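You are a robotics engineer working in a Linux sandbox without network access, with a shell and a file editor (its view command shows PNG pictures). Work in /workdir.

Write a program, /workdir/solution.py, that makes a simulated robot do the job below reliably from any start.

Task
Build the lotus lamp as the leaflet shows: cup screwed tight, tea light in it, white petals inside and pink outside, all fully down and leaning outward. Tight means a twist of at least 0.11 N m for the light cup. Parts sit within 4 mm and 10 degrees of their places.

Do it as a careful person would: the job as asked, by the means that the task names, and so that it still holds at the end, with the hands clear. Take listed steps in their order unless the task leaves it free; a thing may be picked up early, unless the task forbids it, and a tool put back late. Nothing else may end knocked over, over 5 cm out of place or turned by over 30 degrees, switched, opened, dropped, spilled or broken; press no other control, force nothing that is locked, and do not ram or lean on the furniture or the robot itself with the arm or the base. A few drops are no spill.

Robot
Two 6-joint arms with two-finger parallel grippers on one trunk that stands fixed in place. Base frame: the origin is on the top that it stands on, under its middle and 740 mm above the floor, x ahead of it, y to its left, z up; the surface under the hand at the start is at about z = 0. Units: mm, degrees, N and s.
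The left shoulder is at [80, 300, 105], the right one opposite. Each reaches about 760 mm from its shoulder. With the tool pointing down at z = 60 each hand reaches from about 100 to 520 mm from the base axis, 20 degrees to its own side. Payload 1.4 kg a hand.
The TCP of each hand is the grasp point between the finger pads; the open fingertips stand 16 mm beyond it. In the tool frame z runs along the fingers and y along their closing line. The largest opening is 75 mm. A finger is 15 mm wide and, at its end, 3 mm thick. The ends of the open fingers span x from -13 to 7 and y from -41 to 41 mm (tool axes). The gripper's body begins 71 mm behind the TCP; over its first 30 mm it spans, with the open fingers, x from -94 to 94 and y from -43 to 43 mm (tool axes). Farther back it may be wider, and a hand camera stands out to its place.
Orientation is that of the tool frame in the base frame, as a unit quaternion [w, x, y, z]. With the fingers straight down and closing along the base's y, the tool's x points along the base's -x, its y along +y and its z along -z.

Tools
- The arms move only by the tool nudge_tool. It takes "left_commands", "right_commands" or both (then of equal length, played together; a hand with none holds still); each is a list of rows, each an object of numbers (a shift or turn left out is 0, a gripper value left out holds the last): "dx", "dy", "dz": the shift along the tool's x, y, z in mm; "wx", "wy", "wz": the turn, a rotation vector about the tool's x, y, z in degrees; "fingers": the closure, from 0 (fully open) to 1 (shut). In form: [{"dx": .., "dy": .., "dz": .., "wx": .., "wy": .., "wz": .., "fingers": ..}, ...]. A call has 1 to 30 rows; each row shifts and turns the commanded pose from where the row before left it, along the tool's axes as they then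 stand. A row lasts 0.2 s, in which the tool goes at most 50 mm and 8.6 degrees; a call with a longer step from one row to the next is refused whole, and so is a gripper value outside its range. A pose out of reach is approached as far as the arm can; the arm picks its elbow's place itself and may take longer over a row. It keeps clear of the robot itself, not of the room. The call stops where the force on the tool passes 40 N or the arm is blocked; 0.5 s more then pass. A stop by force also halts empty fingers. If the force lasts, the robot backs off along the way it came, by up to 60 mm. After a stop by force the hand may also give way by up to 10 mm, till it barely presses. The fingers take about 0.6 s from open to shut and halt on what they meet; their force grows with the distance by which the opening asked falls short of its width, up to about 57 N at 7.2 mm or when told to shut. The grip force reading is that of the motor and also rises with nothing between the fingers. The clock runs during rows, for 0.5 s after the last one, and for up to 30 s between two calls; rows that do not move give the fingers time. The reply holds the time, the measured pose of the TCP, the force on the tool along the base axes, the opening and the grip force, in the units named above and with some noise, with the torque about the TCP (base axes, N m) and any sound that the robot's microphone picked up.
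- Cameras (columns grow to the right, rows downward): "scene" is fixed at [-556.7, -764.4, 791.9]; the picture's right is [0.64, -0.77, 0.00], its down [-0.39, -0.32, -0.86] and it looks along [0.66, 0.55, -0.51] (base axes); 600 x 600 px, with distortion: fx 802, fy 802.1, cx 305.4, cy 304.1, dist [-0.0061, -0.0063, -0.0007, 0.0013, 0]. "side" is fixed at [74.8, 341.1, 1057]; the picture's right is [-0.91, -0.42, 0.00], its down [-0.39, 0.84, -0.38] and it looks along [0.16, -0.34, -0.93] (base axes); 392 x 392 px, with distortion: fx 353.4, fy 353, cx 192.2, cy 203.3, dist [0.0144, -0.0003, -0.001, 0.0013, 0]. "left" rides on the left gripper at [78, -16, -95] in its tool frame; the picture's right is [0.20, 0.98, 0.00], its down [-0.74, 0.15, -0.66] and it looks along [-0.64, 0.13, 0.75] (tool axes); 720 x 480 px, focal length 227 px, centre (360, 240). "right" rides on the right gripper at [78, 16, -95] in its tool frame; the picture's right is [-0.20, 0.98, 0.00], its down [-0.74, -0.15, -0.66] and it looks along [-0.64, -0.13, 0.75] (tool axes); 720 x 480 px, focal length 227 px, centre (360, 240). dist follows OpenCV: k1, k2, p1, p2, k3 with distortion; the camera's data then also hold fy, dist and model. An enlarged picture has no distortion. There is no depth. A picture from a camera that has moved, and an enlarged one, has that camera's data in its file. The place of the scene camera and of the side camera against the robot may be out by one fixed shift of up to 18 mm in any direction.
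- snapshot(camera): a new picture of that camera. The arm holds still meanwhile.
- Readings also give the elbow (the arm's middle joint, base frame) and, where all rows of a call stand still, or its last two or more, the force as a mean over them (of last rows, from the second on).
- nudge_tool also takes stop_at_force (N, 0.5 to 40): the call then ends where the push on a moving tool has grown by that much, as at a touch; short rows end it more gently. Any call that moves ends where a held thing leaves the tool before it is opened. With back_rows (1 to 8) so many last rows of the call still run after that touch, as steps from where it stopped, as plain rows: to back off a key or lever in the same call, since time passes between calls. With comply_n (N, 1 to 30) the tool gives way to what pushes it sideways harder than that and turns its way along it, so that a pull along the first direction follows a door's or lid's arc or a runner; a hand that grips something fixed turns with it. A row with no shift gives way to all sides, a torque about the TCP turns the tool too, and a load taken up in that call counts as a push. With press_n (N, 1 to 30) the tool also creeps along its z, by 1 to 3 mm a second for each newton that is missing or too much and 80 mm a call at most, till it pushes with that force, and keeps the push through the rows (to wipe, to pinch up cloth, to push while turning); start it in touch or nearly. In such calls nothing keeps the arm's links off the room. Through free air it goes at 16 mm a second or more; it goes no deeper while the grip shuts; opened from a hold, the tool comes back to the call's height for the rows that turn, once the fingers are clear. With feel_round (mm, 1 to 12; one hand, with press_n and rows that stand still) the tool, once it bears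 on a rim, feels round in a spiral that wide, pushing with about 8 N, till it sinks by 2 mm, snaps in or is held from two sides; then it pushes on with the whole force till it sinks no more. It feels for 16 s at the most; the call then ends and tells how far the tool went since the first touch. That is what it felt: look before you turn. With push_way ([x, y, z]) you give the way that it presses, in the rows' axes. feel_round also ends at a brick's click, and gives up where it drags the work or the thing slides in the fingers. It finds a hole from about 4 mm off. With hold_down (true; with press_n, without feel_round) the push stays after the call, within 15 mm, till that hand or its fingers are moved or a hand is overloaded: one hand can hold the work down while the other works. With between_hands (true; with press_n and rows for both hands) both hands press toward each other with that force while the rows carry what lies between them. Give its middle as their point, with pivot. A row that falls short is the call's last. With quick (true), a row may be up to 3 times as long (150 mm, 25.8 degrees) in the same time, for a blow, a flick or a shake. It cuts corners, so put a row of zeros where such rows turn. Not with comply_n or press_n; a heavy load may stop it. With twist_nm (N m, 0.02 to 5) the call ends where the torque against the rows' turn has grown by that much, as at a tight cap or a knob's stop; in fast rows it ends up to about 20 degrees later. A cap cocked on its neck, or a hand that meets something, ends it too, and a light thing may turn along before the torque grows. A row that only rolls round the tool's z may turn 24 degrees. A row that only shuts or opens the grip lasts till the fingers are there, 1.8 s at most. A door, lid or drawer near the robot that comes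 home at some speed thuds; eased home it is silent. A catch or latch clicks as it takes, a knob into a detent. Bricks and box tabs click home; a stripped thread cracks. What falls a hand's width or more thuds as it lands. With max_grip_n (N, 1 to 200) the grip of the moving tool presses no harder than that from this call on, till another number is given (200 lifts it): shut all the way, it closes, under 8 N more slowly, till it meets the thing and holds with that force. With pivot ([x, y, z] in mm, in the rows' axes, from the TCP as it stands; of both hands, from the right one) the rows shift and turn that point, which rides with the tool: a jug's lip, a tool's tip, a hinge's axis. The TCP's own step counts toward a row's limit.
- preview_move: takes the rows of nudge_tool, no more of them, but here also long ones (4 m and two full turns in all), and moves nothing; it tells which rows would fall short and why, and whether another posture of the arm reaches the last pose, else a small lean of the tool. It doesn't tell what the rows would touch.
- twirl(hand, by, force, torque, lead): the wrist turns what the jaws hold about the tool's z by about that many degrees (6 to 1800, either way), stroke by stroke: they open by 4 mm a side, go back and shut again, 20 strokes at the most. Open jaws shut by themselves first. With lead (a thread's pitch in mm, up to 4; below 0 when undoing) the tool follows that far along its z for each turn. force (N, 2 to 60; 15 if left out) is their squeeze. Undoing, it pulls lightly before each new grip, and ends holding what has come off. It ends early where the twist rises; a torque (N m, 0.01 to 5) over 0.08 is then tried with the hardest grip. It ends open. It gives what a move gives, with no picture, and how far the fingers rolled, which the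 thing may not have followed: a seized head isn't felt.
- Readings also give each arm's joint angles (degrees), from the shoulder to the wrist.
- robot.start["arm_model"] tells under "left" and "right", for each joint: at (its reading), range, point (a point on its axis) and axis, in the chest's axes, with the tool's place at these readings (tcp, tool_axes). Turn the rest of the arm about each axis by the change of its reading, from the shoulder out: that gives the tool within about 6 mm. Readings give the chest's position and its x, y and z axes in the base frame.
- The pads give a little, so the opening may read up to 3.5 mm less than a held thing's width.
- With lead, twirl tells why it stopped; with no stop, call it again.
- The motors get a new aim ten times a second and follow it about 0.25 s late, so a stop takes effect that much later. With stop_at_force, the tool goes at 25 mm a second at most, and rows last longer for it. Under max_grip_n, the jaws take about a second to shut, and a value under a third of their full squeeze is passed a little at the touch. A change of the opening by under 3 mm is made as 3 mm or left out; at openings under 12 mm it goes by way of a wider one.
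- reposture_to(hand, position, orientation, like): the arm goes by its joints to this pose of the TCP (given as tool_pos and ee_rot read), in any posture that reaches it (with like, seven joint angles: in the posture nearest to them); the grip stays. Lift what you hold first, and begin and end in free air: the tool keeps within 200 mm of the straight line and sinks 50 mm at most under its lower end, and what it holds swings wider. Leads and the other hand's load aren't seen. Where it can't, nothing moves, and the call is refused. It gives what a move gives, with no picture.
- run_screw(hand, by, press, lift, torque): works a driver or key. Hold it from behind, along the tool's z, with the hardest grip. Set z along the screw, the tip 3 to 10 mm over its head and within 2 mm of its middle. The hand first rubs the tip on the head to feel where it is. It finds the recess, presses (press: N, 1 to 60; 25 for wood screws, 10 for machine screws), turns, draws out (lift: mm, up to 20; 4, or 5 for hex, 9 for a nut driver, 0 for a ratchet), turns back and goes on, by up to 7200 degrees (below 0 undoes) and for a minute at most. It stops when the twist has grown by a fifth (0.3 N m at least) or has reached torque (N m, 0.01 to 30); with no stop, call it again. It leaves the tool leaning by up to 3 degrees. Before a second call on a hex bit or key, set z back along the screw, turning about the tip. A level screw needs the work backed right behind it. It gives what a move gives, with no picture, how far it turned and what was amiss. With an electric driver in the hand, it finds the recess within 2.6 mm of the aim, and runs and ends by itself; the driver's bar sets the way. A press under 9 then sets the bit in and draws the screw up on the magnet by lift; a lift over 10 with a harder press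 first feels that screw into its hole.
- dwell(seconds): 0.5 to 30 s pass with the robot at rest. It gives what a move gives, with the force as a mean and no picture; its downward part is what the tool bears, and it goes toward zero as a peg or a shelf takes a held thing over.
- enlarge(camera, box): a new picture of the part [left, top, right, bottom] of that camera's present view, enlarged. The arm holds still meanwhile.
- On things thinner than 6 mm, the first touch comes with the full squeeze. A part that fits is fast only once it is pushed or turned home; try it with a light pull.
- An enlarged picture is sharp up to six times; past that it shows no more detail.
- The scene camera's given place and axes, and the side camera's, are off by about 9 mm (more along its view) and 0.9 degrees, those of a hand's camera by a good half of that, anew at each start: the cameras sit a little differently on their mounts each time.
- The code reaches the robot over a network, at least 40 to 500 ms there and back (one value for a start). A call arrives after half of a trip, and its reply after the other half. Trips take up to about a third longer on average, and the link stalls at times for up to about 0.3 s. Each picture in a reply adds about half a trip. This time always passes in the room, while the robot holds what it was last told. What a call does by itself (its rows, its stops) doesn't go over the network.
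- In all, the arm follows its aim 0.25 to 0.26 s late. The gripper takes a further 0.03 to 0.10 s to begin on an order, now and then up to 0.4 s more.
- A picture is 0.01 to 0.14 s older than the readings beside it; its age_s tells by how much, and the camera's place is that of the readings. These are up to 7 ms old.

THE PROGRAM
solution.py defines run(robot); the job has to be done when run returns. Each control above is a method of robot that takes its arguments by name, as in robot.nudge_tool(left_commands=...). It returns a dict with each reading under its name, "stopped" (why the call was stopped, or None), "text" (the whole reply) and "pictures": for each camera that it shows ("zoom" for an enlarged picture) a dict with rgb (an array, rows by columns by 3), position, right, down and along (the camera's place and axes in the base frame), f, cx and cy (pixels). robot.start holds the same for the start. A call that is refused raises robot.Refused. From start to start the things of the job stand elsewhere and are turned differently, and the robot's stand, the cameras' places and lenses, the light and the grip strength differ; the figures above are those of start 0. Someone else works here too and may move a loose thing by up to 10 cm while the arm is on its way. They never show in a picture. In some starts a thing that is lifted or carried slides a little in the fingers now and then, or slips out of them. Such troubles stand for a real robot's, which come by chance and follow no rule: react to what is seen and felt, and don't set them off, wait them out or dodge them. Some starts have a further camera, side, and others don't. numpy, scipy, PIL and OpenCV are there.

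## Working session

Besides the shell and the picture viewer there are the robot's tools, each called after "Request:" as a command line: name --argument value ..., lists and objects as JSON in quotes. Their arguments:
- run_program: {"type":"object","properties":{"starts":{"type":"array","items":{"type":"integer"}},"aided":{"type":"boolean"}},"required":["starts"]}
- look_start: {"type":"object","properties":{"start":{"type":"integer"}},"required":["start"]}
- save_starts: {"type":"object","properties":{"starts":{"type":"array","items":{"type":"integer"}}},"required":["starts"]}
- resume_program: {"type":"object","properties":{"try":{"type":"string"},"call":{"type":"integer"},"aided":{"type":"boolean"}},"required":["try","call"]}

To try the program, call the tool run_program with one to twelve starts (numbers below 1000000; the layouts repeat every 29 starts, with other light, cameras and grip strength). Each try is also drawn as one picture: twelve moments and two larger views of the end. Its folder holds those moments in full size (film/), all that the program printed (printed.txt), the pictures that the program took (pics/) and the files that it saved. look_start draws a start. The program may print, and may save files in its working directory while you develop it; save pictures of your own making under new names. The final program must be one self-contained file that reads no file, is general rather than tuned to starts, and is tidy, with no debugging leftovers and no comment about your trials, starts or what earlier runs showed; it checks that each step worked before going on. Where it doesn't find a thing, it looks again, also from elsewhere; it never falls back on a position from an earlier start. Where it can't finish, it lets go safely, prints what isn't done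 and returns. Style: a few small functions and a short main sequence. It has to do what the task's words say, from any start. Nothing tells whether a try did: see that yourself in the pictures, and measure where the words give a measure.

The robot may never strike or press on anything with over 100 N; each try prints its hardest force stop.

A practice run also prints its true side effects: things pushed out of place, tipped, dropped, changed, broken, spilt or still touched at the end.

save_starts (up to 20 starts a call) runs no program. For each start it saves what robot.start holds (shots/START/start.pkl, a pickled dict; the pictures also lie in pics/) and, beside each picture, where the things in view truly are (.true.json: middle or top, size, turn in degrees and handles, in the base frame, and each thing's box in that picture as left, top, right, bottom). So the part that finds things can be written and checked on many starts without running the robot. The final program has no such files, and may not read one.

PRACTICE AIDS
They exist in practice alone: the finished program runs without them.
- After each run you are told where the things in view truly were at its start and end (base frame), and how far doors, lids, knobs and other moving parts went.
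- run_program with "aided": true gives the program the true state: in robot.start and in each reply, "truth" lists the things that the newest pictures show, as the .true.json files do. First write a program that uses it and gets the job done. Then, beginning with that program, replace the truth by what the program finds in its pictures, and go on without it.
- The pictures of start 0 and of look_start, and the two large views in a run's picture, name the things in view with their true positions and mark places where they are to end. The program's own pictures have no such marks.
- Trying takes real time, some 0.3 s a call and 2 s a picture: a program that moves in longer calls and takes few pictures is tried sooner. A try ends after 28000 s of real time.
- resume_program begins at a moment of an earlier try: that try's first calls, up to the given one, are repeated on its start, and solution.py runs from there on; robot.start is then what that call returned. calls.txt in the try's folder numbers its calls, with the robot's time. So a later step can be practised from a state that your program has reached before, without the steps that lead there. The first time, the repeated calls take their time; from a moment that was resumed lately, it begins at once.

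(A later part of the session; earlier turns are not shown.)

```bash
cd /workdir; cat src/g_setup.py src/g_survey.py src/h_grips.py
```

```text
def telling_views(cell, arm, target, count):
    """Viewpoints on the base that together tell most about the arm's errors, in a short order."""
    q, _ = cell.viewpoints(arm, target, 150, max(300, norm(target - arm.shoulder[:3, 3]) - 250), 38, 12000)
    q = q[cell.visible(arm, arm.camera(q)[:, :3, 3], target + circle(40, count=6)).mean(1) > .8]
    if not len(q):
        raise Trouble('the %s arm cannot see the base' % arm.name)
    top = shift(*target)
    seen = inv(arm.camera(q)) @ top
    slopes = np.stack([twist(inv(top) @ arm.camera(q, arm.errors + change) @ seen) for change in np.diag(Arm.DOUBT)], -1)
    slopes /= np.array([.4, .4, .5, .2, .2, .15])[:, None] * np.maximum(norm(seen[:, :3, 3]) / 200, 1)[:, None, None]
    gains, known, chosen = slopes.transpose(0, 2, 1) @ slopes, np.eye(len(Arm.DOUBT)), []
    for _ in range(count):
        best = np.linalg.slogdet(known + gains)[1].argmax()
        known, chosen = known + gains[best], chosen + [q[best]]
        gains[best] = 0
    return short_order(arm.q, chosen)


def short_order(start, stops):
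    stops, ordered = list(stops), [start]
    while stops:
        ordered.append(stops.pop(np.argmin([abs(stop - ordered[-1]).max() for stop in stops])))
    return ordered[1:]


def search_base(cell, arm):
    """Looks over the table till the base is in view."""
    middle = np.array([400., 80, 50])
    for attempt in range(8):
        q, ways = cell.viewpoints(arm, middle + attempt * RNG.normal(0, 20, 3) * [1, 2, 0], 280, 420, 35)
        cell.travel(arm, q[(norm((q - arm.q) * LEVERS) - 500 * ways[:, 2]).argmin()])
        view = cell.look(arm)
        place = base_place(view, middle, 300)
        if place is not None and place[0, 3] < 560:
            return place
    raise Trouble('the base is not to be seen')


def look_at_base(cell, arm, base):
    """A picture of the base from where the arm stands and the base's pose in it; wider if it isn't where it was."""
    for radius, within in ((105, 45), (230, 140)):
        view = cell.look(arm, apply(base, BASE.centre), radius)
        found = sight_base(view, base, within)
        if found:
            break
    return view, found


def find_base(cell, arm, base):
    """The pose that the base has now."""
    for attempt in range(5):
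        guess = base if attempt < 2 else search_base(cell, arm) @ turn('z', twist(base)[5])
        q, ways = cell.viewpoints(arm, apply(guess, BASE.centre), 170, 380, 40)
        if len(q):
            cell.travel(arm, q[(norm((q - arm.q) * LEVERS) * RNG.uniform(1, 1 + attempt, len(q)) - 900 * ways[:, 2]).argmin()])
            _, found = look_at_base(cell, arm, guess)
            if found:
                return upright(found.pose)
    raise Trouble('the base cannot be measured')


def calibrate(cell):
    """Learns both arms' errors from many looks at the base, and returns the base's pose."""
    sightings, base = [], None
    for arm, count in zip(cell.arms * 3, (2, 7, 6, 1, 3, 3)):
        cell.park(cell.other(arm))
        base = search_base(cell, arm) if base is None else base
        for q in telling_views(cell, arm, apply(base, BASE.centre), count):
            cell.travel(arm, q)
            view, found = look_at_base(cell, arm, base)
            if found:
                sightings.append(Sighting.of(view, found))
                base = upright(found.pose)
        if min(sum(s.arm is arm for s in sightings) for arm in cell.arms) < 6 or count > 3:
            continue
        cost, errors, base, misfits = adjust(cell.arms, sightings)
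        if misfits.max() > 8:
            cost, errors, base, misfits = min((adjust(cell.arms, sightings, k) for k in range(1, len(sightings))), key=lead)
        if misfits.max() <= 8:
            cell.arms[0].errors, cell.arms[1].errors = errors
            return base
        sightings.pop(misfits.argmax())
    raise Trouble('the arms could not be calibrated')


# ---------------------------------------------------------------- surveying the table

def sharpness(eyes, points, seen):
    """For each eye and point: what a picture tells of the point's place, as an inverse covariance."""
    rays = points - eyes[:, None]
    across = np.eye(3) - unit(rays)[..., :, None] * unit(rays)[..., None, :]
    return across * (seen / (.3 + norm(rays) / 500))[..., None, None] ** 2


def overviews(cell, arm, told, places, count=7):
    """Wide pictures that add most to what is `told` of the places on the arm's side of the table."""
    cell.park(cell.other(arm))
    cell.open_to(arm, 15)
    targets = grid((150, 320, 500), cell.middle + np.arange(-400, 401, 160), [0])
    q = np.vstack([cell.viewpoints(arm, target, 260, 400, 45, 600)[0][:30] for target in targets if target[1] * arm.side > -100])
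    centres, radii = arm.balls(q)
    clear = (centres[:, :93, 2].min(1) > 170) & (abs(centres[:, :93, 1] - cell.middle).max(1) < 600)
    q, centres = q[clear], centres[clear]
    cameras = arm.camera(q)
    rays, eyes = apply(inv(cameras), places), cameras[:, :3, 3]
    seen = ((abs(rays[..., :2]) < rays[..., 2:] * [1.5, 1]).all(-1) & in_sight(eyes, places, centres[:, 1::2], radii[1::2] + 5)
            & in_sight(eyes, places, *[balls[90:] for balls in cell.other(arm).body()]))
    gains, chosen = sharpness(eyes, places, seen * unit(eyes[:, None] - places)[..., 2]), []
    for _ in range(count):
        best = (np.linalg.slogdet(told + gains)[1] @ (places[:, 1] * arm.side > -100)).argmax()
        told += gains[best]
        chosen.append(q[best])
        gains[best] = 0
    for q in short_order(arm.q, chosen):
        cell.travel(arm, q)
        view = cell.look(arm)
        view.slack = 1.
        yield view


class Evidence:
    """For each little cube of the space over the table: the share of the pictures that show each colour there."""
    STEP, SHAPE = 4., (175, 311, 26)
    KINDS = dict(LOOKS, gold={YELLOW: 1, WOOD: 1}, table={TABLE: 1}, foreign={OTHER: 1, GREEN: 1})

    def __init__(self, views, middle):
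        self.views, self.origin = views, np.array([24, middle - 620, 1])
        places = self.origin + self.STEP * grid(*map(range, self.SHAPE[:2]), [0])
        values = np.array([[looks.get(kind, 0) for kind in range(HIDDEN)] for looks in self.KINDS.values()])
        shares = np.zeros((len(values), len(places), self.SHAPE[2]), np.float32)
        for layer in range(self.SHAPE[2]):
            points, votes = places + (0, 0, self.STEP * layer), np.zeros((HIDDEN + 1, len(places)))
            for view in views:
                votes[view.colours(points), np.arange(len(points))] += np.minimum(view.scale(points), 1) ** 2
            shares[..., layer] = values @ votes[:HIDDEN] / (votes[:HIDDEN].sum(0) + .1)
        self.shares = dict(zip(self.KINDS, shares.reshape(-1, *self.SHAPE)))
        self.places = places.reshape(*self.SHAPE[:2], 3)[..., :2]
        self.solid = self.shares['table'] < .01

    def cubes(self, points):
        return tuple(np.clip(np.rint((points - self.origin) / self.STEP).astype(int), 0, np.array(self.SHAPE) - 1).T)

    def footprint(self, points):
        """The places on the table under these points, with a margin."""
        marks = np.zeros(self.SHAPE[:2], bool)
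        marks[self.cubes(points)[:2]] = True
        return ndimage.binary_fill_holes(ndimage.maximum_filter(marks, 5))

    def explain(self, points):
        """Clears the colours at, over and under the points of a thing that is known."""
        marks = np.zeros(self.SHAPE, bool)
        marks[self.cubes(points)] = True
        marks = ndimage.maximum_filter(marks, (3, 3, 11))
        for kind in ('white', 'pink', 'gold', 'table'):
            self.shares[kind][marks] = 0

    def best(self, part, near):
        """How well the part can explain the colours near that point (at most 1), and at which pose."""
        fields = [(self.shares[colour] - self.shares['table'], self.shares[colour]) for colour, _, _ in part.probes]
        middle = shift(*-part.probes[0][1].mean(0))

        def sample(field, points):
            return ndimage.map_coordinates(field, np.moveaxis((points - self.origin) / self.STEP, -1, 0), order=1, mode='nearest')

        def score(poses):
            inside, outside = [np.concatenate([sample(field[k], apply(poses @ middle, probe[1 + k]))
                                               for field, probe in zip(fields, part.probes)], -1) for k in (0, 1)]
            lowest = apply(poses @ middle, part.balls)[..., 2].min(-1)
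            likely = np.minimum(.03 * lowest, 0) - .004 * np.maximum(lowest - 8, 0) + .06 * poses[..., 2, 2]
            return inside.mean(-1) - 1.3 * outside.mean(-1) + likely

        seeds = near + RNG.normal(size=(4000, 3)) * [9, 9, 9]
        poses = shift(*seeds.T) @ turn('z', RNG.uniform(0, 360, len(seeds))) @ turn('x', RNG.uniform(0, 360, len(seeds)))
        scores = score(poses)
        for step, keep in zip(np.geomspace(6, 1, 30), np.geomspace(120, 6, 30).astype(int)):
            poses = poses[np.argsort(-scores)[:keep]]
            tries = poses[:, None] @ motion(RNG.normal(size=(keep, 16, 6)) * step * [1, 1, 1, 2, 2, 3] * RNG.random((keep, 16, 1)))
            tries[:, 0] = poses
            scores = score(tries)
            poses, scores = tries[np.arange(keep), scores.argmax(1)], scores.max(1)
        return scores.max(), Thing(part, poses[scores.argmax()] @ middle)

    def find(self, parts, allowed):
        """The likeliest things in the allowed places, one at most for each of these parts, which are of one colour."""
        found, untried = [], allowed.copy()
        like = self.shares[parts[0].probes[0][0]]
        for _ in range(len(parts) + 3):
            blobs = ndimage.uniform_filter(like - self.shares['table'], (6, 6, 3)) - .8 * ndimage.uniform_filter(like, (25, 25, 3))
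            blobs = np.where(untried[..., None], blobs[..., :19] - .01 * np.arange(19), -1)
            spot = self.origin + self.STEP * np.array(np.unravel_index(blobs.argmax(), blobs.shape))
            untried &= norm(self.places - spot[:2]) > 15
            rough = [self.best(part, spot) for part in dict.fromkeys(parts)]
            fits = [(score, thing, best_fit(thing.part, thing.part.guesses(thing.pose), self.views, (8, 6, 4, 3, 2, 2)))
                    for score, thing in rough if score > max(.3, max(rough, key=lead)[0] - .2)]
            if fits:
                score, thing, fitted = max(fits, key=lambda item: item[0] + item[2].share)
                self.explain(np.vstack([thing.skin(), apply(fitted.pose, thing.part.skin)]))
                if allowed[self.cubes(apply(fitted.pose, thing.part.centre))[:2]]:
                    found.append((score + fitted.share, Thing(thing.part, fitted.pose)))
        ranked = [thing for score, thing in sorted(found, key=lead, reverse=True) if score > 1]
        return [thing for part in dict.fromkeys(parts) for thing in [t for t in ranked if t.part is part][:parts.count(part)]]

    def racks(self):
        wood, racks = (self.shares['wood'] - self.shares['table'])[..., 6], []
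        for _ in range(3):
            blobs = ndimage.uniform_filter(wood, 47, mode='constant', cval=-1)
            if blobs.max() > .6:
                place = self.places.reshape(-1, 2)[blobs.argmax()]
                guesses = [(shift(*place) @ turn('z', yaw), (9, 9, 1, .2, .2, 9)) for yaw in range(0, 180, 30)]
                found = best_fit(RACK, guesses, self.views, (16, 12, 8, 5, 3, 2))
                wood = np.where(norm(self.places - place) < 130, -1, wood)
                racks += [Thing(RACK, upright(found.pose))] if found.share > .5 else []
        return racks

    def foot(self, known):
        """Along the table: where the cards at the back begin, as the table is not seen any farther."""
        covered = ndimage.minimum_filter1d(self.solid[..., 0] & ~known, 7, axis=0, origin=-3) & (self.places[..., 0] > 470)
        foot = np.where(covered, self.places[..., 0], 760).min(0)
        return ndimage.minimum_filter(ndimage.grey_closing(foot, 45), 9) - 2

    def clutter(self, known):
        """Points on the low things that are none of the known ones."""
        far = ~ndimage.maximum_filter(known, 11)[..., None]
        solid = (self.solid & (far | (self.shares['foreign'] > .6)))[..., 1:8]
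        solid &= ndimage.uniform_filter(solid.astype(np.float32), 3) > .3
        solid &= ~ndimage.binary_erosion(np.pad(solid, ((0, 0), (0, 0), (1, 0)), constant_values=True))[..., 1:]
        return self.origin + self.STEP * (np.argwhere(solid) + (0, 0, 1))


def read_table(views, lamp, middle, wanted):
    """The wanted parts that these pictures show, and points on all else. `lamp` holds points on the lamp."""
    evidence = Evidence(views, middle)
    racks = evidence.racks()
    on_racks, on_lamp = evidence.footprint(np.vstack([Cell.MAST[:1]] + [rack.skin() for rack in racks])), evidence.footprint(lamp)
    evidence.explain(np.vstack([lamp, Cell.MAST[Cell.MAST[:, 2] < 100]]))
    x, y = np.moveaxis(evidence.places, -1, 0)
    large = ndimage.grey_opening(evidence.solid[..., 1] & ~on_racks & ~on_lamp, 20, mode='nearest')
    on_mounts = (x < 105) & (abs(abs(y) - 300) < 110)
    allowed = ~ndimage.maximum_filter(large, 5) & ~on_mounts & (abs(y - middle) < 575)
    things = []
    for colour, places in (('pink', allowed), ('white', allowed), ('gold', allowed & ~on_racks & ~on_lamp)):
        parts = [part for part in wanted if part.probes[0][0] == colour]
        things += evidence.find(parts, places) if parts else []
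    known = on_racks | on_lamp | evidence.footprint(np.vstack([lamp] + [thing.skin() for thing in things]))
    foot = evidence.foot(known)
    evidence.solid[on_lamp | (x > ndimage.minimum_filter(foot, 15) - 32)] = False
    cards = [np.c_[foot + LEAN * z, y[0], np.full(len(foot), z)][::2] for z in range(0, 280, 7)]
    return things, np.vstack([evidence.clutter(known)] + cards + [rack.skin() for rack in racks])


# ---------------------------------------------------------------- ways to hold a part

TIP = 16.           # of the fingers, beyond the tool's point
APPROACH = 45.      # the last of the way to a part or a seat is straight
PASS = 3.           # the cost of a hand-over
PLAY = {'wall': (2, .3, 2, .7, 1.5, .7), 'tab': (2.5, .7, 2.5, 6, 6, 6), 'blade': (2.5, .7, 2.5, 4, 8, 4)}


@dataclass(eq=False)
class Grip:
    name: str
    pose: np.ndarray    # of the tool in the part's frame
    width: float
    opening: float      # to come and go with
    cost: float


def grips_at(name, frame, width, depths, angles, cost=0.):
    """Grips that close along the frame's y, on its origin, from these directions and so deep."""
    return [Grip(name, frame @ turn('y', angle) @ turn('z', flip) @ shift(.4 * depth - 2, 0, depth - TIP),
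                 width, min(width + 12, 75), cost + 12 / (depth + 2))
            for angle in angles for flip in (0, 180) for depth in depths]


@functools.cache
def grips_of(part):
    """A petal is held by its edges only: on something as thin as its faces the squeeze jumps and cracks it."""
    if not isinstance(part, Petal):
        width, height = (45.6, 22.) if part is CUP else (38., 19.)
        leans = (0, 12, 24, 36, 60, 90, 120, 150)
        return [grip for around in range(0, 180, 15) for lean in {*leans, *[-lean for lean in leans], 180}
                for grip in grips_at('wall', turn('z', around) @ shift(z=height), width, [6.], [180 + lean], min(abs(lean), 36) / 12)]
    around = np.arange(0, 360, 10.)
    grips = grips_at('tab', shift(z=12) @ turn('z', 90), 18., (2., 4., 7.), around)
    for along, roll, depth in ((5, 0, 4.), (19, 0, 4.), (14, -13, 3.), (14, 13, 3.), (6, -13, 4.), (6, 13, 4.)):
        grips += grips_at('tab', shift(z=along) @ turn('z', 90 + roll), 18., [depth], around, .5 + abs(roll) / 9)
    corners = part.half(part.STATIONS, [1]).reshape(2, -1, 3).mean(0)
    for i, j in ((3, 3), (2, 3), (3, 2), (2, 4), (4, 2), (1, 4), (4, 1)):
        one, other = corners[i], corners[j] * [-1, 1, 1]
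        frame = shift(*(one + other) / 2) @ facing(one - other) @ turn('x', 90)
        grips += grips_at('blade', frame, norm(one - other) + 1.5, (1.5, 4., 9.), around, .5 + abs(i - j) / 3)
    skin = cKDTree(part.skin)

    def roomy(grip):
        centres, radii = gripper_balls(1, [grip.width + 1] + [grip.opening] * 3)
        return (skin.query(apply(grip.pose @ shift(z=[0, -10, -25, -APPROACH]), centres), distance_upper_bound=40)[0] - radii).min() > -.3

    return [grip for grip in grips if roomy(grip)]


@functools.cache
def relays(part):
    """A few firm grips from all sides, for the way between two hand-overs."""
    least = {name: min((grip.cost for grip in grips_of(part) if grip.name == name), default=0) for name in PLAY}
    return [grip for grip in grips_of(part) if grip.cost == least[grip.name]][::3]


def held(arm):
    """The grip as it has turned out."""
    return replace(arm.grip, pose=inv(arm.hold))


def options(cell, arm, grips, stations, enough):
    """The grips that have enough room at all stations, each with a cost. A station is the part's pose, how far the
    tool is drawn back, and how much wider than the grip the fingers stand (None: as wide as they come with)."""
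    poses, widths, openings = [np.array([getattr(grip, key) for grip in grips]) for key in ('pose', 'width', 'opening')]
    solved = [arm.solve(pose @ poses @ shift(z=-back)) for pose, back, _ in stations]
    spare = np.min([spare for _, spare in solved], 0)
    gaps = np.where(spare > 1.5 + np.clip(enough, 0, 1.5), 99., -99.)
    for (q, _), (_, _, wider) in zip(solved, stations):
        left = gaps > enough
        if left.any():
            width = openings if wider is None else widths + wider
            gaps[left] = np.minimum(gaps[left], cell.clearance(arm, q[left], width[left], ahead=True))
    costs = np.interp(gaps, (-3, -1, 0, 1, 3, 8), (20, 8, 4, 2.2, 1, 0)) + 8 / spare.clip(1)
    return {grip: grip.cost + cost for grip, gap, cost in zip(grips, gaps, costs) if gap > enough}


def picks(cell, arm, part, pose):
    stations = [(pose, back, None) for back in (0, 15, APPROACH)] + [(shift(z=up) @ pose, 0, 0) for up in (15, 35)]
    found = options(cell, arm, grips_of(part), stations, -2.5)
    return [(found[grip], grip) for name, most in (('wall', None), ('tab', 25), ('blade', 25))
            for grip in sorted((grip for grip in found if grip.name == name), key=found.get)[:most]]


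def placings(cell, arm, pose, grips, enough):
    stations = [(pose, back, 7) for back in (0, 12, 25)] + [(shift(z=up) @ pose, 0, 0) for up in (20, APPROACH)]
    return options(cell, arm, grips, stations, enough)


def room_between(giver, given, taken):
    """The gap between two grippers on one part, while one comes and the other goes."""
    (first, first_radii), (second, second_radii) = gripper_balls(giver.side, given.opening), gripper_balls(-giver.side, taken.opening)
    return min((cdist(apply(given.pose @ shift(z=-gone), first), apply(taken.pose @ shift(z=-coming), second))
                - first_radii[:, None] - second_radii).min() for gone, coming in ((0, 0), (25, 0), (0, 25)))


MEETINGS = shift(*RNG.uniform((190, -130, 140), (400, 130, 320), (4000, 3)).T) @ motion(
    np.c_[np.zeros((4000, 3)), Rotation.random(4000, RNG).as_rotvec(degrees=True)])


def meeting(cell, part, giver, given, taker, taken):
    """A pose of the part in free air at which both arms can hold it, or None."""
    if room_between(giver, given, taken) < 6:
        return None
    poses = MEETINGS @ shift(*-part.centre)
    spares = 22 - poses[:, 2, 3] / 30 + np.minimum(cdist(poses[:, :2, 3], cell.obstacles['lamp'][::40, :2]).min(1), 60) / 6
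    for arm, grip, back in ((giver, given, 0), (taker, taken, 0), (giver, given, APPROACH), (taker, taken, APPROACH)):
        spares = np.minimum(spares, arm.solve(poses @ grip.pose @ shift(z=-back))[1])
        poses, spares = poses[spares > 8], spares[spares > 8]
    for pose in poses[np.argsort(-spares)[:10]]:
        q = [arm.solve(pose @ grip.pose @ shift(z=[0, -APPROACH]))[0] for arm, grip in ((giver, given), (taker, taken))]
        (first, first_radii), (second, second_radii) = giver.balls(q[0][0], 40), taker.balls(q[1][0], 40)
        gaps = cdist(first, second) - first_radii[:, None] - second_radii
        if min(gaps[90:].min(), gaps[:, 90:].min(), cell.room_gaps(apply(pose, part.balls)).min()) > 25 and all(
                cell.clearance(arm, angles, 60, ahead=True).min() > 20 for arm, angles in zip((giver, taker), q)):
            return pose
    return None


def cheapest(cell, part, starts, ends):
    """The cheapest chain of grips from a start to an end, with a hand-over between any two, or None.
    A link is an arm, its grip, and where that is taken. `starts` holds costs and links, `ends` the costs of (arm, grip)."""
    least, order, done = min(ends.values(), default=0), itertools.count(), set()

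    def entry(cost, links):
        return cost + ends.get(links[-1][:2], PASS + least), next(order), cost, links

    heap = sorted(entry(cost, [link]) for cost, link in starts)
    for _ in range(12000):
        if not heap or not ends:
            break
        _, _, cost, (*before, (arm, grip, where)) = heapq.heappop(heap)
        if (arm, grip) in done:
            continue
        where = meeting(cell, part, *before[-1][:2], arm, grip) if before else where
        if where is None:
            continue
        links, other = before + [(arm, grip, where)], cell.other(arm)
        if (arm, grip) in ends:
            return links
        done.add((arm, grip))
        for taken in [end for owner, end in ends if owner is other] + relays(part) * (len(links) < 3):
            if taken.name != grip.name or taken.name == 'wall':
                heapq.heappush(heap, entry(cost + PASS + taken.cost, links + [(other, taken, None)]))
    return None
```

```bash
cd /workdir; cat src/i_hands.py src/j_lamp.py src/k_main.py
```

```text
# ---------------------------------------------------------------- measuring, taking and passing parts

FINGERTIPS, PADS = np.array([0, 0, TIP]), np.array([0, 0, TIP - 5])
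GRIP_FORCE = 20.


def plain_behind(eyes, points):
    """For each eye and point: whether the point is seen against the table, not the leaflet or the room."""
    rays = points - eyes[:, None]
    ground = points + rays * (points[:, 2] / np.maximum(-rays[..., 2], 1e-3))[..., None]
    return (ground[..., 0] > -50) & (ground[..., 0] < 550) & (abs(ground[..., 1]) < 700)


def close_views(cell, arm, points, radius, count=2, elevation=30., near=130.):
    """Enlarged pictures that best tell where these points are: so many, if the arm gets to enough places."""
    target, points = points.mean(0), points[::len(points) // 20 + 1]
    q = np.vstack([cell.viewpoints(arm, target, near + least, near + most, elevation)[0] for least, most in ((0, 100), (100, 290))])
    eyes = arm.camera(q)[:, :3, 3]
    seen = (cell.visible(arm, eyes, points) * (.3 + .7 * plain_behind(eyes, points))).mean(1)
    gains, told, views = sharpness(eyes, target[None], seen[:, None])[:, 0], np.eye(3) / 4, []
    for _ in range(min(count + 3, len(q))):
        best = (np.linalg.slogdet(told + gains)[1] - norm((q - arm.q) * LEVERS) / 800).argmax()
        goal, gain, q, gains = q[best], gains[best], np.delete(q, best, 0), np.delete(gains, best, 0)
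        try:
            cell.travel(arm, goal)
        except NoWay:
            continue
        told = told + gain
        views.append(cell.look(arm, target, radius))
        views[-1].slack = 1.2
        if len(views) == count:
            break
    return views


def size(part):
    return norm(part.skin - part.centre).max()


def sure(found):
    return found.share > .55 and found.count > 30


def measure(cell, arm, part, guesses):
    """The part's pose from close looks, and these."""
    views = []
    for more in (18, 45):
        views += close_views(cell, arm, apply(guesses[0][0], part.balls), size(part) + more)
        found = views and best_fit(part, guesses, views)
        if found and sure(found):
            return found.pose, views
        guesses = guesses + [(shift(*RNG.normal(0, 6, 3)) @ pose, doubt) for pose, doubt in guesses * 3]
    raise Trouble('the %s is not where it was' % part.name)


def holds(arm, more=(2, 2, 2, .7, .7, .7)):
    """Poses that the part in the hand may have, each with its covariance: it can shift and swing between the pads."""
    tool = arm.tool()
    lever = apply(tool @ arm.hold, arm.load.centre) - apply(tool, PADS)
    slopes = np.kron(np.eye(2), tool[:3, :3])
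    slopes[:3, 3:] = np.radians(np.cross(tool[:3, :3].T, lever)).T
    doubt = (slopes * np.square(PLAY[arm.grip.name])) @ slopes.T + np.diag(np.square(more))
    return [(tool @ shift(*PADS) @ turn('y', swing) @ shift(*-PADS) @ arm.hold, doubt) for swing in (0, -15, 15)]


def seize(cell, arm, part, pose, grip, views):
    """Goes to the part, looks once more, moves in and shuts the fingers on it."""
    cell.travel(arm, arm.solve(pose @ grip.pose @ shift(z=-APPROACH))[0], grip.opening)
    view = cell.look(arm, apply(pose, part.centre), size(part) + 10)
    if shown(part, pose, [view]) < .45:
        raise Trouble('the %s has been moved' % part.name)
    if plain_behind(view.pose[None, :3, 3], apply(pose, part.balls)).mean() > .7:
        view.slack = .4
        pose = fit(part, pose, views + [view], (3, 3, 3, 2, 2, 2), (4, 3, 2, 1.2, 1)).pose
    cell.slide(arm, pose @ grip.pose @ shift(z=-14), 12)
    if cell.slide(arm, pose @ grip.pose, 4, stop_at_force=25) and apart(arm.tool(), pose @ grip.pose)[0] > 4:
        grip.cost += 3
        raise Trouble('the fingers met something on their way to the %s' % part.name)
    cell.settle(arm, pose @ grip.pose, FINGERTIPS)
    cell.shut(arm, GRIP_FORCE)
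    if not -6 < arm.width - grip.width < 3:
        grip.cost += 3
        raise Trouble('the fingers missed the %s' % part.name)
    pads = shift(*PADS)
    slid = twist(inv(arm.tool() @ pads) @ pose @ grip.pose @ pads) * [1, 0, 1, 0, 1, 0]
    arm.load, arm.grip, arm.hold = part, grip, pads @ motion(slid) @ inv(grip.pose @ pads)


def let_go(cell, arm, wider=12., back=APPROACH):
    cell.open_to(arm, arm.grip.width + wider)
    cell.withdraw(arm, arm.tool(arm.goal()) @ shift(z=-back))


def hand_over(cell, giver, taken, place):
    """Passes the part to the other arm, unless it lies too far otherwise in the hand than planned. Returns who holds it."""
    part, taker = giver.load, cell.other(giver)
    cell.park(taker)
    cell.travel(giver, giver.solve(place @ inv(giver.hold))[0])
    pose, views = measure(cell, taker, part, holds(giver))
    giver.hold = inv(giver.tool()) @ pose
    if room_between(giver, held(giver), taken) < 2.5 or taker.solve(pose @ taken.pose @ shift(z=[0, -APPROACH]))[1].min() < 1:
        return giver
    seize(cell, taker, part, pose, taken, views)
    let_go(cell, giver)
    return taker


# ---------------------------------------------------------------- building the lamp

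ORDER = (CUP, LIGHT, WHITE, PINK)


class Job:
    """What is known of the job: the base's pose, the parts that lie about, and the seats that are filled."""

    def __init__(self, robot):
        self.cell, self.base = Cell(robot), None
        self.loose, self.filled = [], set()
        self.turned, self.tight = 0., False

    def lamp(self):
        """Points on the lamp, as far as it is built."""
        return apply(self.base, np.vstack([BASE.skin] + [apply(part.seats[k], part.skin) for part, k in self.filled]))

    def note(self, base=None):
        """Enters the lamp as an obstacle anew, at this pose if one is given."""
        self.base = self.base if base is None else base
        self.cell.put('lamp', self.lamp())

    def empty(self, part):
        return [k for k in range(len(part.seats)) if (part, k) not in self.filled]

    def missing(self):
        return [part for part in ORDER for _ in self.empty(part)]


class Endings:
    """The grips with which a part can be let go in an empty seat: their costs, and the seat for each.
    Seats that few grips serve are made cheap, so that they are filled while there is still a choice of parts."""

    def __init__(self, job, part):
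        self.job, self.costs, self.places = job, {}, {}
        yaws = [0] if isinstance(part, Petal) else range(0, 360, 45)
        self.seats = [(k, part.seats[k] @ turn('z', yaw) @ shift(z=part.drop)) for k in job.empty(part) for yaw in yaws]
        self.ease = dict.fromkeys(job.empty(part), 1)
        grips = [grip for grip in grips_of(part) if grip.name != 'tab' and grip.pose[2, 2] < .3]
        found = [way for arm in job.cell.arms for way in self.ways(arm, grips, .5)]
        for _, k, _, _ in found:
            self.ease[k] += 1
        self.enter(found)

    def ways(self, arm, grips, enough):
        return [((arm, grip), k, place, cost) for k, place in self.seats
                for grip, cost in placings(self.job.cell, arm, self.job.base @ place, grips, enough).items()]

    def enter(self, ways):
        for end, k, place, cost in ways:
            cost += 1.5 * np.log(self.ease[k])
            if cost < self.costs.get(end, np.inf):
                self.costs[end], self.places[end] = cost, (k, place)


def level_at(part, pose):
    """How low the fingers may go beside a measured part: they may just touch the table that it lies on."""
    lowest = apply(pose, part.skin)[:, 2].min()
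    return (lowest if -8 < lowest < 4.5 else 0.) - .8


def starts_at(job, thing):
    """Costs and links of all grips that can pick the thing up; it costs more if others lie on it."""
    cell, skin = job.cell, thing.skin()
    others = [other.skin() for other in job.loose if other is not thing]
    covered = sum(((cdist(other[:, :2], skin[:, :2]) < 3) & (other[:, None, 2] > skin[:, 2] + 6)).any() for other in others)
    cell.put(thing, None)
    cell.floor = level_at(thing.part, thing.pose)
    starts = [(cost + 4 * covered, (arm, grip, thing)) for arm in cell.arms for cost, grip in picks(cell, arm, thing.part, thing.pose)]
    cell.floor = 0.
    cell.put(thing, skin)
    return starts


def remeasure(job, arm, thing):
    """Measures a loose thing, and its neighbours as far as they show. Returns the pictures."""
    job.cell.park(job.cell.other(arm))
    thing.pose, views = measure(job.cell, arm, thing.part, thing.part.guesses(thing.pose))
    for other in job.loose:
        if other is not thing and cdist(other.skin(), thing.skin()).min() < 25:
            found = best_fit(other.part, other.part.guesses(other.pose), views)
            if sure(found) and found.count > 80:
                other.pose = found.pose
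                job.cell.put(other, other.skin())
    return views


def fetch(job, part, endings):
    """Picks up the part of this kind that is easiest to bring to a seat. Returns the arm that holds it."""
    cell, measured, views = job.cell, None, []
    starts = {thing: starts_at(job, thing) for thing in job.loose if thing.part is part}
    if not starts:
        raise Trouble('no loose %s is to be seen' % part.name)
    for attempt in range(7):
        links = [(cost - (2 + attempt) * (link[::2] == measured), link) for each in starts.values() for cost, link in each]
        if links:
            arm, grip, thing = (cheapest(cell, part, links, endings.costs) or [min(links, key=lead)[1]])[0]
        else:
            thing = list(starts)[attempt % len(starts)]
            arm, grip = cell.arms[int(thing.pose[1, 3] < 0)], None
        if (arm, thing) == measured and grip:
            seize(cell, arm, part, thing.pose, grip, views)
            job.loose.remove(thing)
            cell.put(thing, None)
            cell.slide(arm, shift(z=35) @ arm.tool(arm.goal()), 12)
            return arm
        measured, views = (arm, thing), remeasure(job, arm, thing)
        starts[thing] = starts_at(job, thing)
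    raise Trouble('no %s can be picked up' % part.name)


def lay_down(job, arm):
    """Puts the part in the hand on a free spot of the table, if it can where both arms reach it."""
    cell, part = job.cell, arm.load
    spots = grid(np.arange(140, 480, 20), np.arange(-460, 461, 20), [20])
    spots = spots[np.argsort(abs(spots[:, 1]) / 8 + abs(spots[:, 0] - 280) / 8 - np.minimum(cell.tree.query(spots)[0], 85))[:25]]
    lying = turn('x', (105, -55)) if isinstance(part, Petal) else [np.eye(4)]
    for attitude in [*lying, *turn('x', 180) @ turn('y', (0, 30, -30)) @ arm.hold]:
        poses = turn('z', np.arange(0, 360, 20)) @ attitude @ shift(*-part.centre)
        poses = shift(*-apply(poses, part.centre).T) @ poses
        lowest = min(apply(poses[0], part.skin)[:, 2].min(), apply(poses[0] @ inv(arm.hold), FINGERTIPS)[2] - 3)
        poses = (shift(spots[:, 0], spots[:, 1], 2 - lowest)[:, None] @ poses).reshape(-1, 4, 4)
        tools = [replace(arm.grip, pose=pose @ inv(arm.hold), cost=k / 150) for k, pose in enumerate(poses)]
        ways = options(cell, arm, tools, [(np.eye(4), 0, None), (np.eye(4), 30, None), (shift(z=40), 0, 0)], 0)
        if ways:
            tool = min(ways, key=ways.get).pose
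            cell.park(cell.other(arm))
            cell.travel(arm, arm.solve(shift(z=40) @ tool)[0])
            cell.slide(arm, tool, 5, stop_at_force=15)
            let_go(cell, arm)
            return
    raise Trouble('there is no room to put the %s down' % part.name)


def anchor(job, views):
    """Finds the base in these pictures, and shifts their cameras so that they agree on its pose."""
    found = []
    for view in views:
        view.slack = .01
        found.append(fit(BASE, job.base, [view], (2.5, 2.5, 2, .3, .3, 1), (5, 3, 2, 1.2, 1, 1)))
    good = [each for each in found if each.share > .5 and each.count > 40]
    if not good:
        raise Trouble('the base is not where it was')
    job.note(upright(job.base @ motion(np.mean([twist(inv(job.base) @ each.pose) for each in good], 0))))
    for view, each in zip(views, found):
        view.slack = .2 if any(each is one for one in good) else 1.5
        view.place(job.base @ inv(each.pose) @ view.pose if view.slack < 1 else view.pose)


def sight_load(job, arm):
    """Measures the part in the hand against the base, with both arms' cameras."""
    cell, part = job.cell, arm.load
    pose = arm.tool() @ arm.hold
    views = [cell.look(arm, (apply(pose, part.centre) + apply(job.base, BASE.centre)) / 2, 90)]
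    views += close_views(cell, cell.other(arm), apply(pose, part.balls[part.balls[:, 2] < 30]), 90, 2, 22)
    anchor(job, views)
    found = best_fit(part, holds(arm), views, favour=1.2)
    if found.share < .2:
        raise Trouble('the %s is not seen in the hand' % part.name)
    return found.pose


def sink(cell, arm, place):
    """Lowers the part in the hand from just over the mouth to that pose. Tells False where it is held up on the way."""
    mouth = arm.load.mouth - arm.load.drop
    aim = cell.come_down(arm, shift(z=mouth + 3) @ place @ inv(arm.hold), arm.hold[:3, 3], 4)
    for height, extra in [(height, 0) for height in (mouth - 4.5, mouth - 10) if height > 3] + [(0, 2)]:
        cell.slide(arm, shift(z=height - extra - mouth - 3) @ aim, 2, stop_at_force=20)
        off = (arm.tool() @ arm.hold - place)[:3, 3]
        if off[2] > height + 2.7 or norm(off[:2]) > 3:
            return False
    return True


def seat(job, arm, k, place):
    """Sets the part in the hand into its seat and lets go. Tells False, with the part still held, if that needs another plan."""
    cell, part = job.cell, arm.load
    hover = shift(z=part.mouth - part.drop + 9) @ place
    cell.park(cell.other(arm))
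    cell.travel(arm, arm.solve(job.base @ shift(z=APPROACH) @ place @ inv(arm.hold))[0])
    for attempt in range(4):
        cell.slide(arm, shift(z=4) @ job.base @ hover @ inv(arm.hold), 6)
        cell.come_down(arm, job.base @ hover @ inv(arm.hold), PADS, 1)
        arm.hold = inv(arm.tool()) @ sight_load(job, arm)
        if not placings(cell, arm, job.base @ place, [held(arm)], -3):
            break
        if sink(cell, arm, job.base @ place @ shift(*RNG.normal(0, .3 * attempt, 2))):
            let_go(cell, arm, 7, 25)
            job.filled.add((part, k))
            job.note()
            views = [cell.look(each, apply(job.base @ place, part.centre), 70) for each in cell.arms if not each.parked()]
            if shown(part, job.base @ part.seats[k], views) < .5:
                raise Trouble('the %s has not stayed in its seat' % part.name)
            return True
        cell.withdraw(arm, shift(z=(hover[2, 3] - (arm.tool() @ arm.hold)[2, 3])) @ arm.tool())
    cell.withdraw(arm, shift(z=APPROACH + place[2, 3] - hover[2, 3]) @ arm.tool(arm.goal()))
    return False


def fit_part(job, part):
    """Brings one part of this kind from the table to an empty seat."""
    endings = Endings(job, part)
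    arm = fetch(job, part, endings)
    for _ in range(6):
        grip = held(arm)
        endings.enter(endings.ways(arm, [grip], -1))
        links = cheapest(job.cell, part, [(0, (arm, grip, arm))], endings.costs)
        if not links:
            break
        if len(links) > 1:
            arm = hand_over(job.cell, arm, *links[1][1:])
        elif seat(job, arm, *endings.places[arm, grip]):
            return
    raise Trouble('the %s cannot be seated as it is held' % part.name)


def longest_stroke(job):
    """The arm that can turn the cup farthest in one go, with its grips along that way, 5 degrees apart and clockwise."""
    best, place = (None, []), job.base @ CUP.seats[0] @ shift(z=3)
    for arm, lean in itertools.product(job.cell.arms, (0, -12, 12, -20, 20)):
        grip = grips_at('wall', shift(z=22), 45.6, [6.], [180 + lean])[0]
        grips = [replace(grip, pose=place @ turn('z', -yaw) @ grip.pose) for yaw in range(0, 360, 5)]
        free = options(job.cell, arm, grips, [(shift(z=up), 0, None) for up in (0, 35)], 1.5)
        for first in range(len(grips)):
            stroke = list(itertools.takewhile(free.__contains__, grips[first:] + grips[:first]))[:40]
            if len(stroke) > len(best[1]) + abs(lean) / 6:
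                best = arm, stroke
    if len(best[1]) < 6:
        raise Trouble('no arm can turn the cup')
    return best


def tighten(job):
    """Screws the cup down stroke by stroke, till it stands against the asked twist twice in a row."""
    cell = job.cell
    arm, stroke = longest_stroke(job)
    arm.grip, planned = stroke[0], job.base
    cell.park(cell.other(arm))
    cell.travel(arm, arm.solve(shift(z=35) @ stroke[len(stroke) // 2].pose)[0], arm.grip.opening)
    anchor(job, [cell.look(arm, apply(job.base, BASE.centre), 100)])
    poses = job.base @ inv(planned) @ np.array([grip.pose for grip in stroke])
    cell.slide(arm, poses[len(poses) // 2], 6, stop_at_force=20)
    path, at, stands = arm.solve(poses)[0], len(poses) // 2, 0
    for _ in range(30):
        if at:
            cell.follow(arm, path[:at][::-1])
        cell.shut(arm, 28)
        if abs(arm.width - 44) > 3:
            job.filled.discard((CUP, 0))
            raise Trouble('the cup is not on its stud')
        start = arm.tool()
        stopped = cell.follow(arm, np.linspace(path[0], path[5], 13)[1:] if stands else path[1:], twist_nm=.25 if stands else .2)
        advance = apart(start, arm.tool())[1]
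        at = int(norm(path - arm.q).argmin())
        job.turned += advance
        stands = (stands + 1 if advance < 8 else 1) if stopped else 0
        cell.open_to(arm, arm.grip.opening)
        if stands == 3:
            job.tight = True
            cell.withdraw(arm, shift(z=35) @ arm.tool(arm.goal()))
            return
        cell.follow(arm, path[[at]])
    raise Trouble('the cup does not get tight')


# ---------------------------------------------------------------- the job

def inspect(job):
    """Looks the lamp over, and notes which seats are truly filled."""
    cell = job.cell
    arm = cell.arms[int(job.base[1, 3] < 0)]
    cell.park(cell.other(arm))
    job.note(find_base(cell, arm, job.base))
    if job.tight:
        views = close_views(cell, arm, apply(job.base, circle(60, 90)), 135, 3, 48, 170)
        job.filled = {(CUP, 0)} | {(part, k) for part in ORDER[1:] for k, place in enumerate(part.seats)
                                   if shown(part, job.base @ place, views) > .7}
        job.note()


def survey(job):
    """Finds the parts that are still needed, and all that is in the way."""
    cell = job.cell
    cell.middle = job.base[1, 3]
    places = grid(np.arange(90, 601, 50), cell.middle + np.arange(-500, 501, 50), [10])
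    told = np.tile(np.eye(3) / 6, (len(places), 1, 1))
    views = [view for arm in cell.arms for view in overviews(cell, arm, told, places)]
    job.note(find_base(cell, cell.arms[1], job.base))
    job.loose, rest = read_table(views, job.lamp(), cell.middle, job.missing())
    cell.floor, cell.wall = 0., 750.
    cell.put('rest', rest)
    for thing in job.loose:
        cell.put(thing, thing.skin())


def clear_hands(job):
    """Lets go of what is not safely held, puts down what is, and takes both arms out of the way."""
    cell = job.cell
    if all(arm.load for arm in cell.arms):
        let_go(cell, cell.arms[0])
    for arm in sorted(cell.arms, key=lambda arm: bool(arm.load)):
        if arm.pinching and not arm.load:
            cell.open_to(arm, arm.width + 12 if arm.width > 3.5 else 14)
        if cell.clearance(arm, arm.q) < 12:
            cell.withdraw(arm, shift(z=APPROACH) @ arm.tool() if arm.load else arm.tool() @ shift(z=-APPROACH))
        if arm.load:
            lay_down(job, arm)
        cell.park(arm)


def build(job):
    """Goes on from whatever state the job is in, up to the last check."""
    if job.base is None:
        job.note(calibrate(job.cell))
    else:
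        job.cell.forget(135. if len(job.filled) > 1 else 100.)
        inspect(job)
    survey(job)
    for part in ORDER:
        while job.empty(part):
            fit_part(job, part)
        if not job.tight:
            tighten(job)
    inspect(job)
    if job.missing():
        raise Trouble('a %s is not in its seat' % job.missing()[0].name)


def run(robot):
    job = Job(robot)
    for step in [build, clear_hands] * 10:
        try:
            step(job)
        except Trouble as trouble:
            print('Trouble:', trouble)
        else:
            if step is clear_hands and job.tight and not job.missing():
                print('The lamp is built.')
                return
    print('Not done:', ', '.join([part.name for part in job.missing()] + ['tightening the cup'] * (not job.tight)))
```

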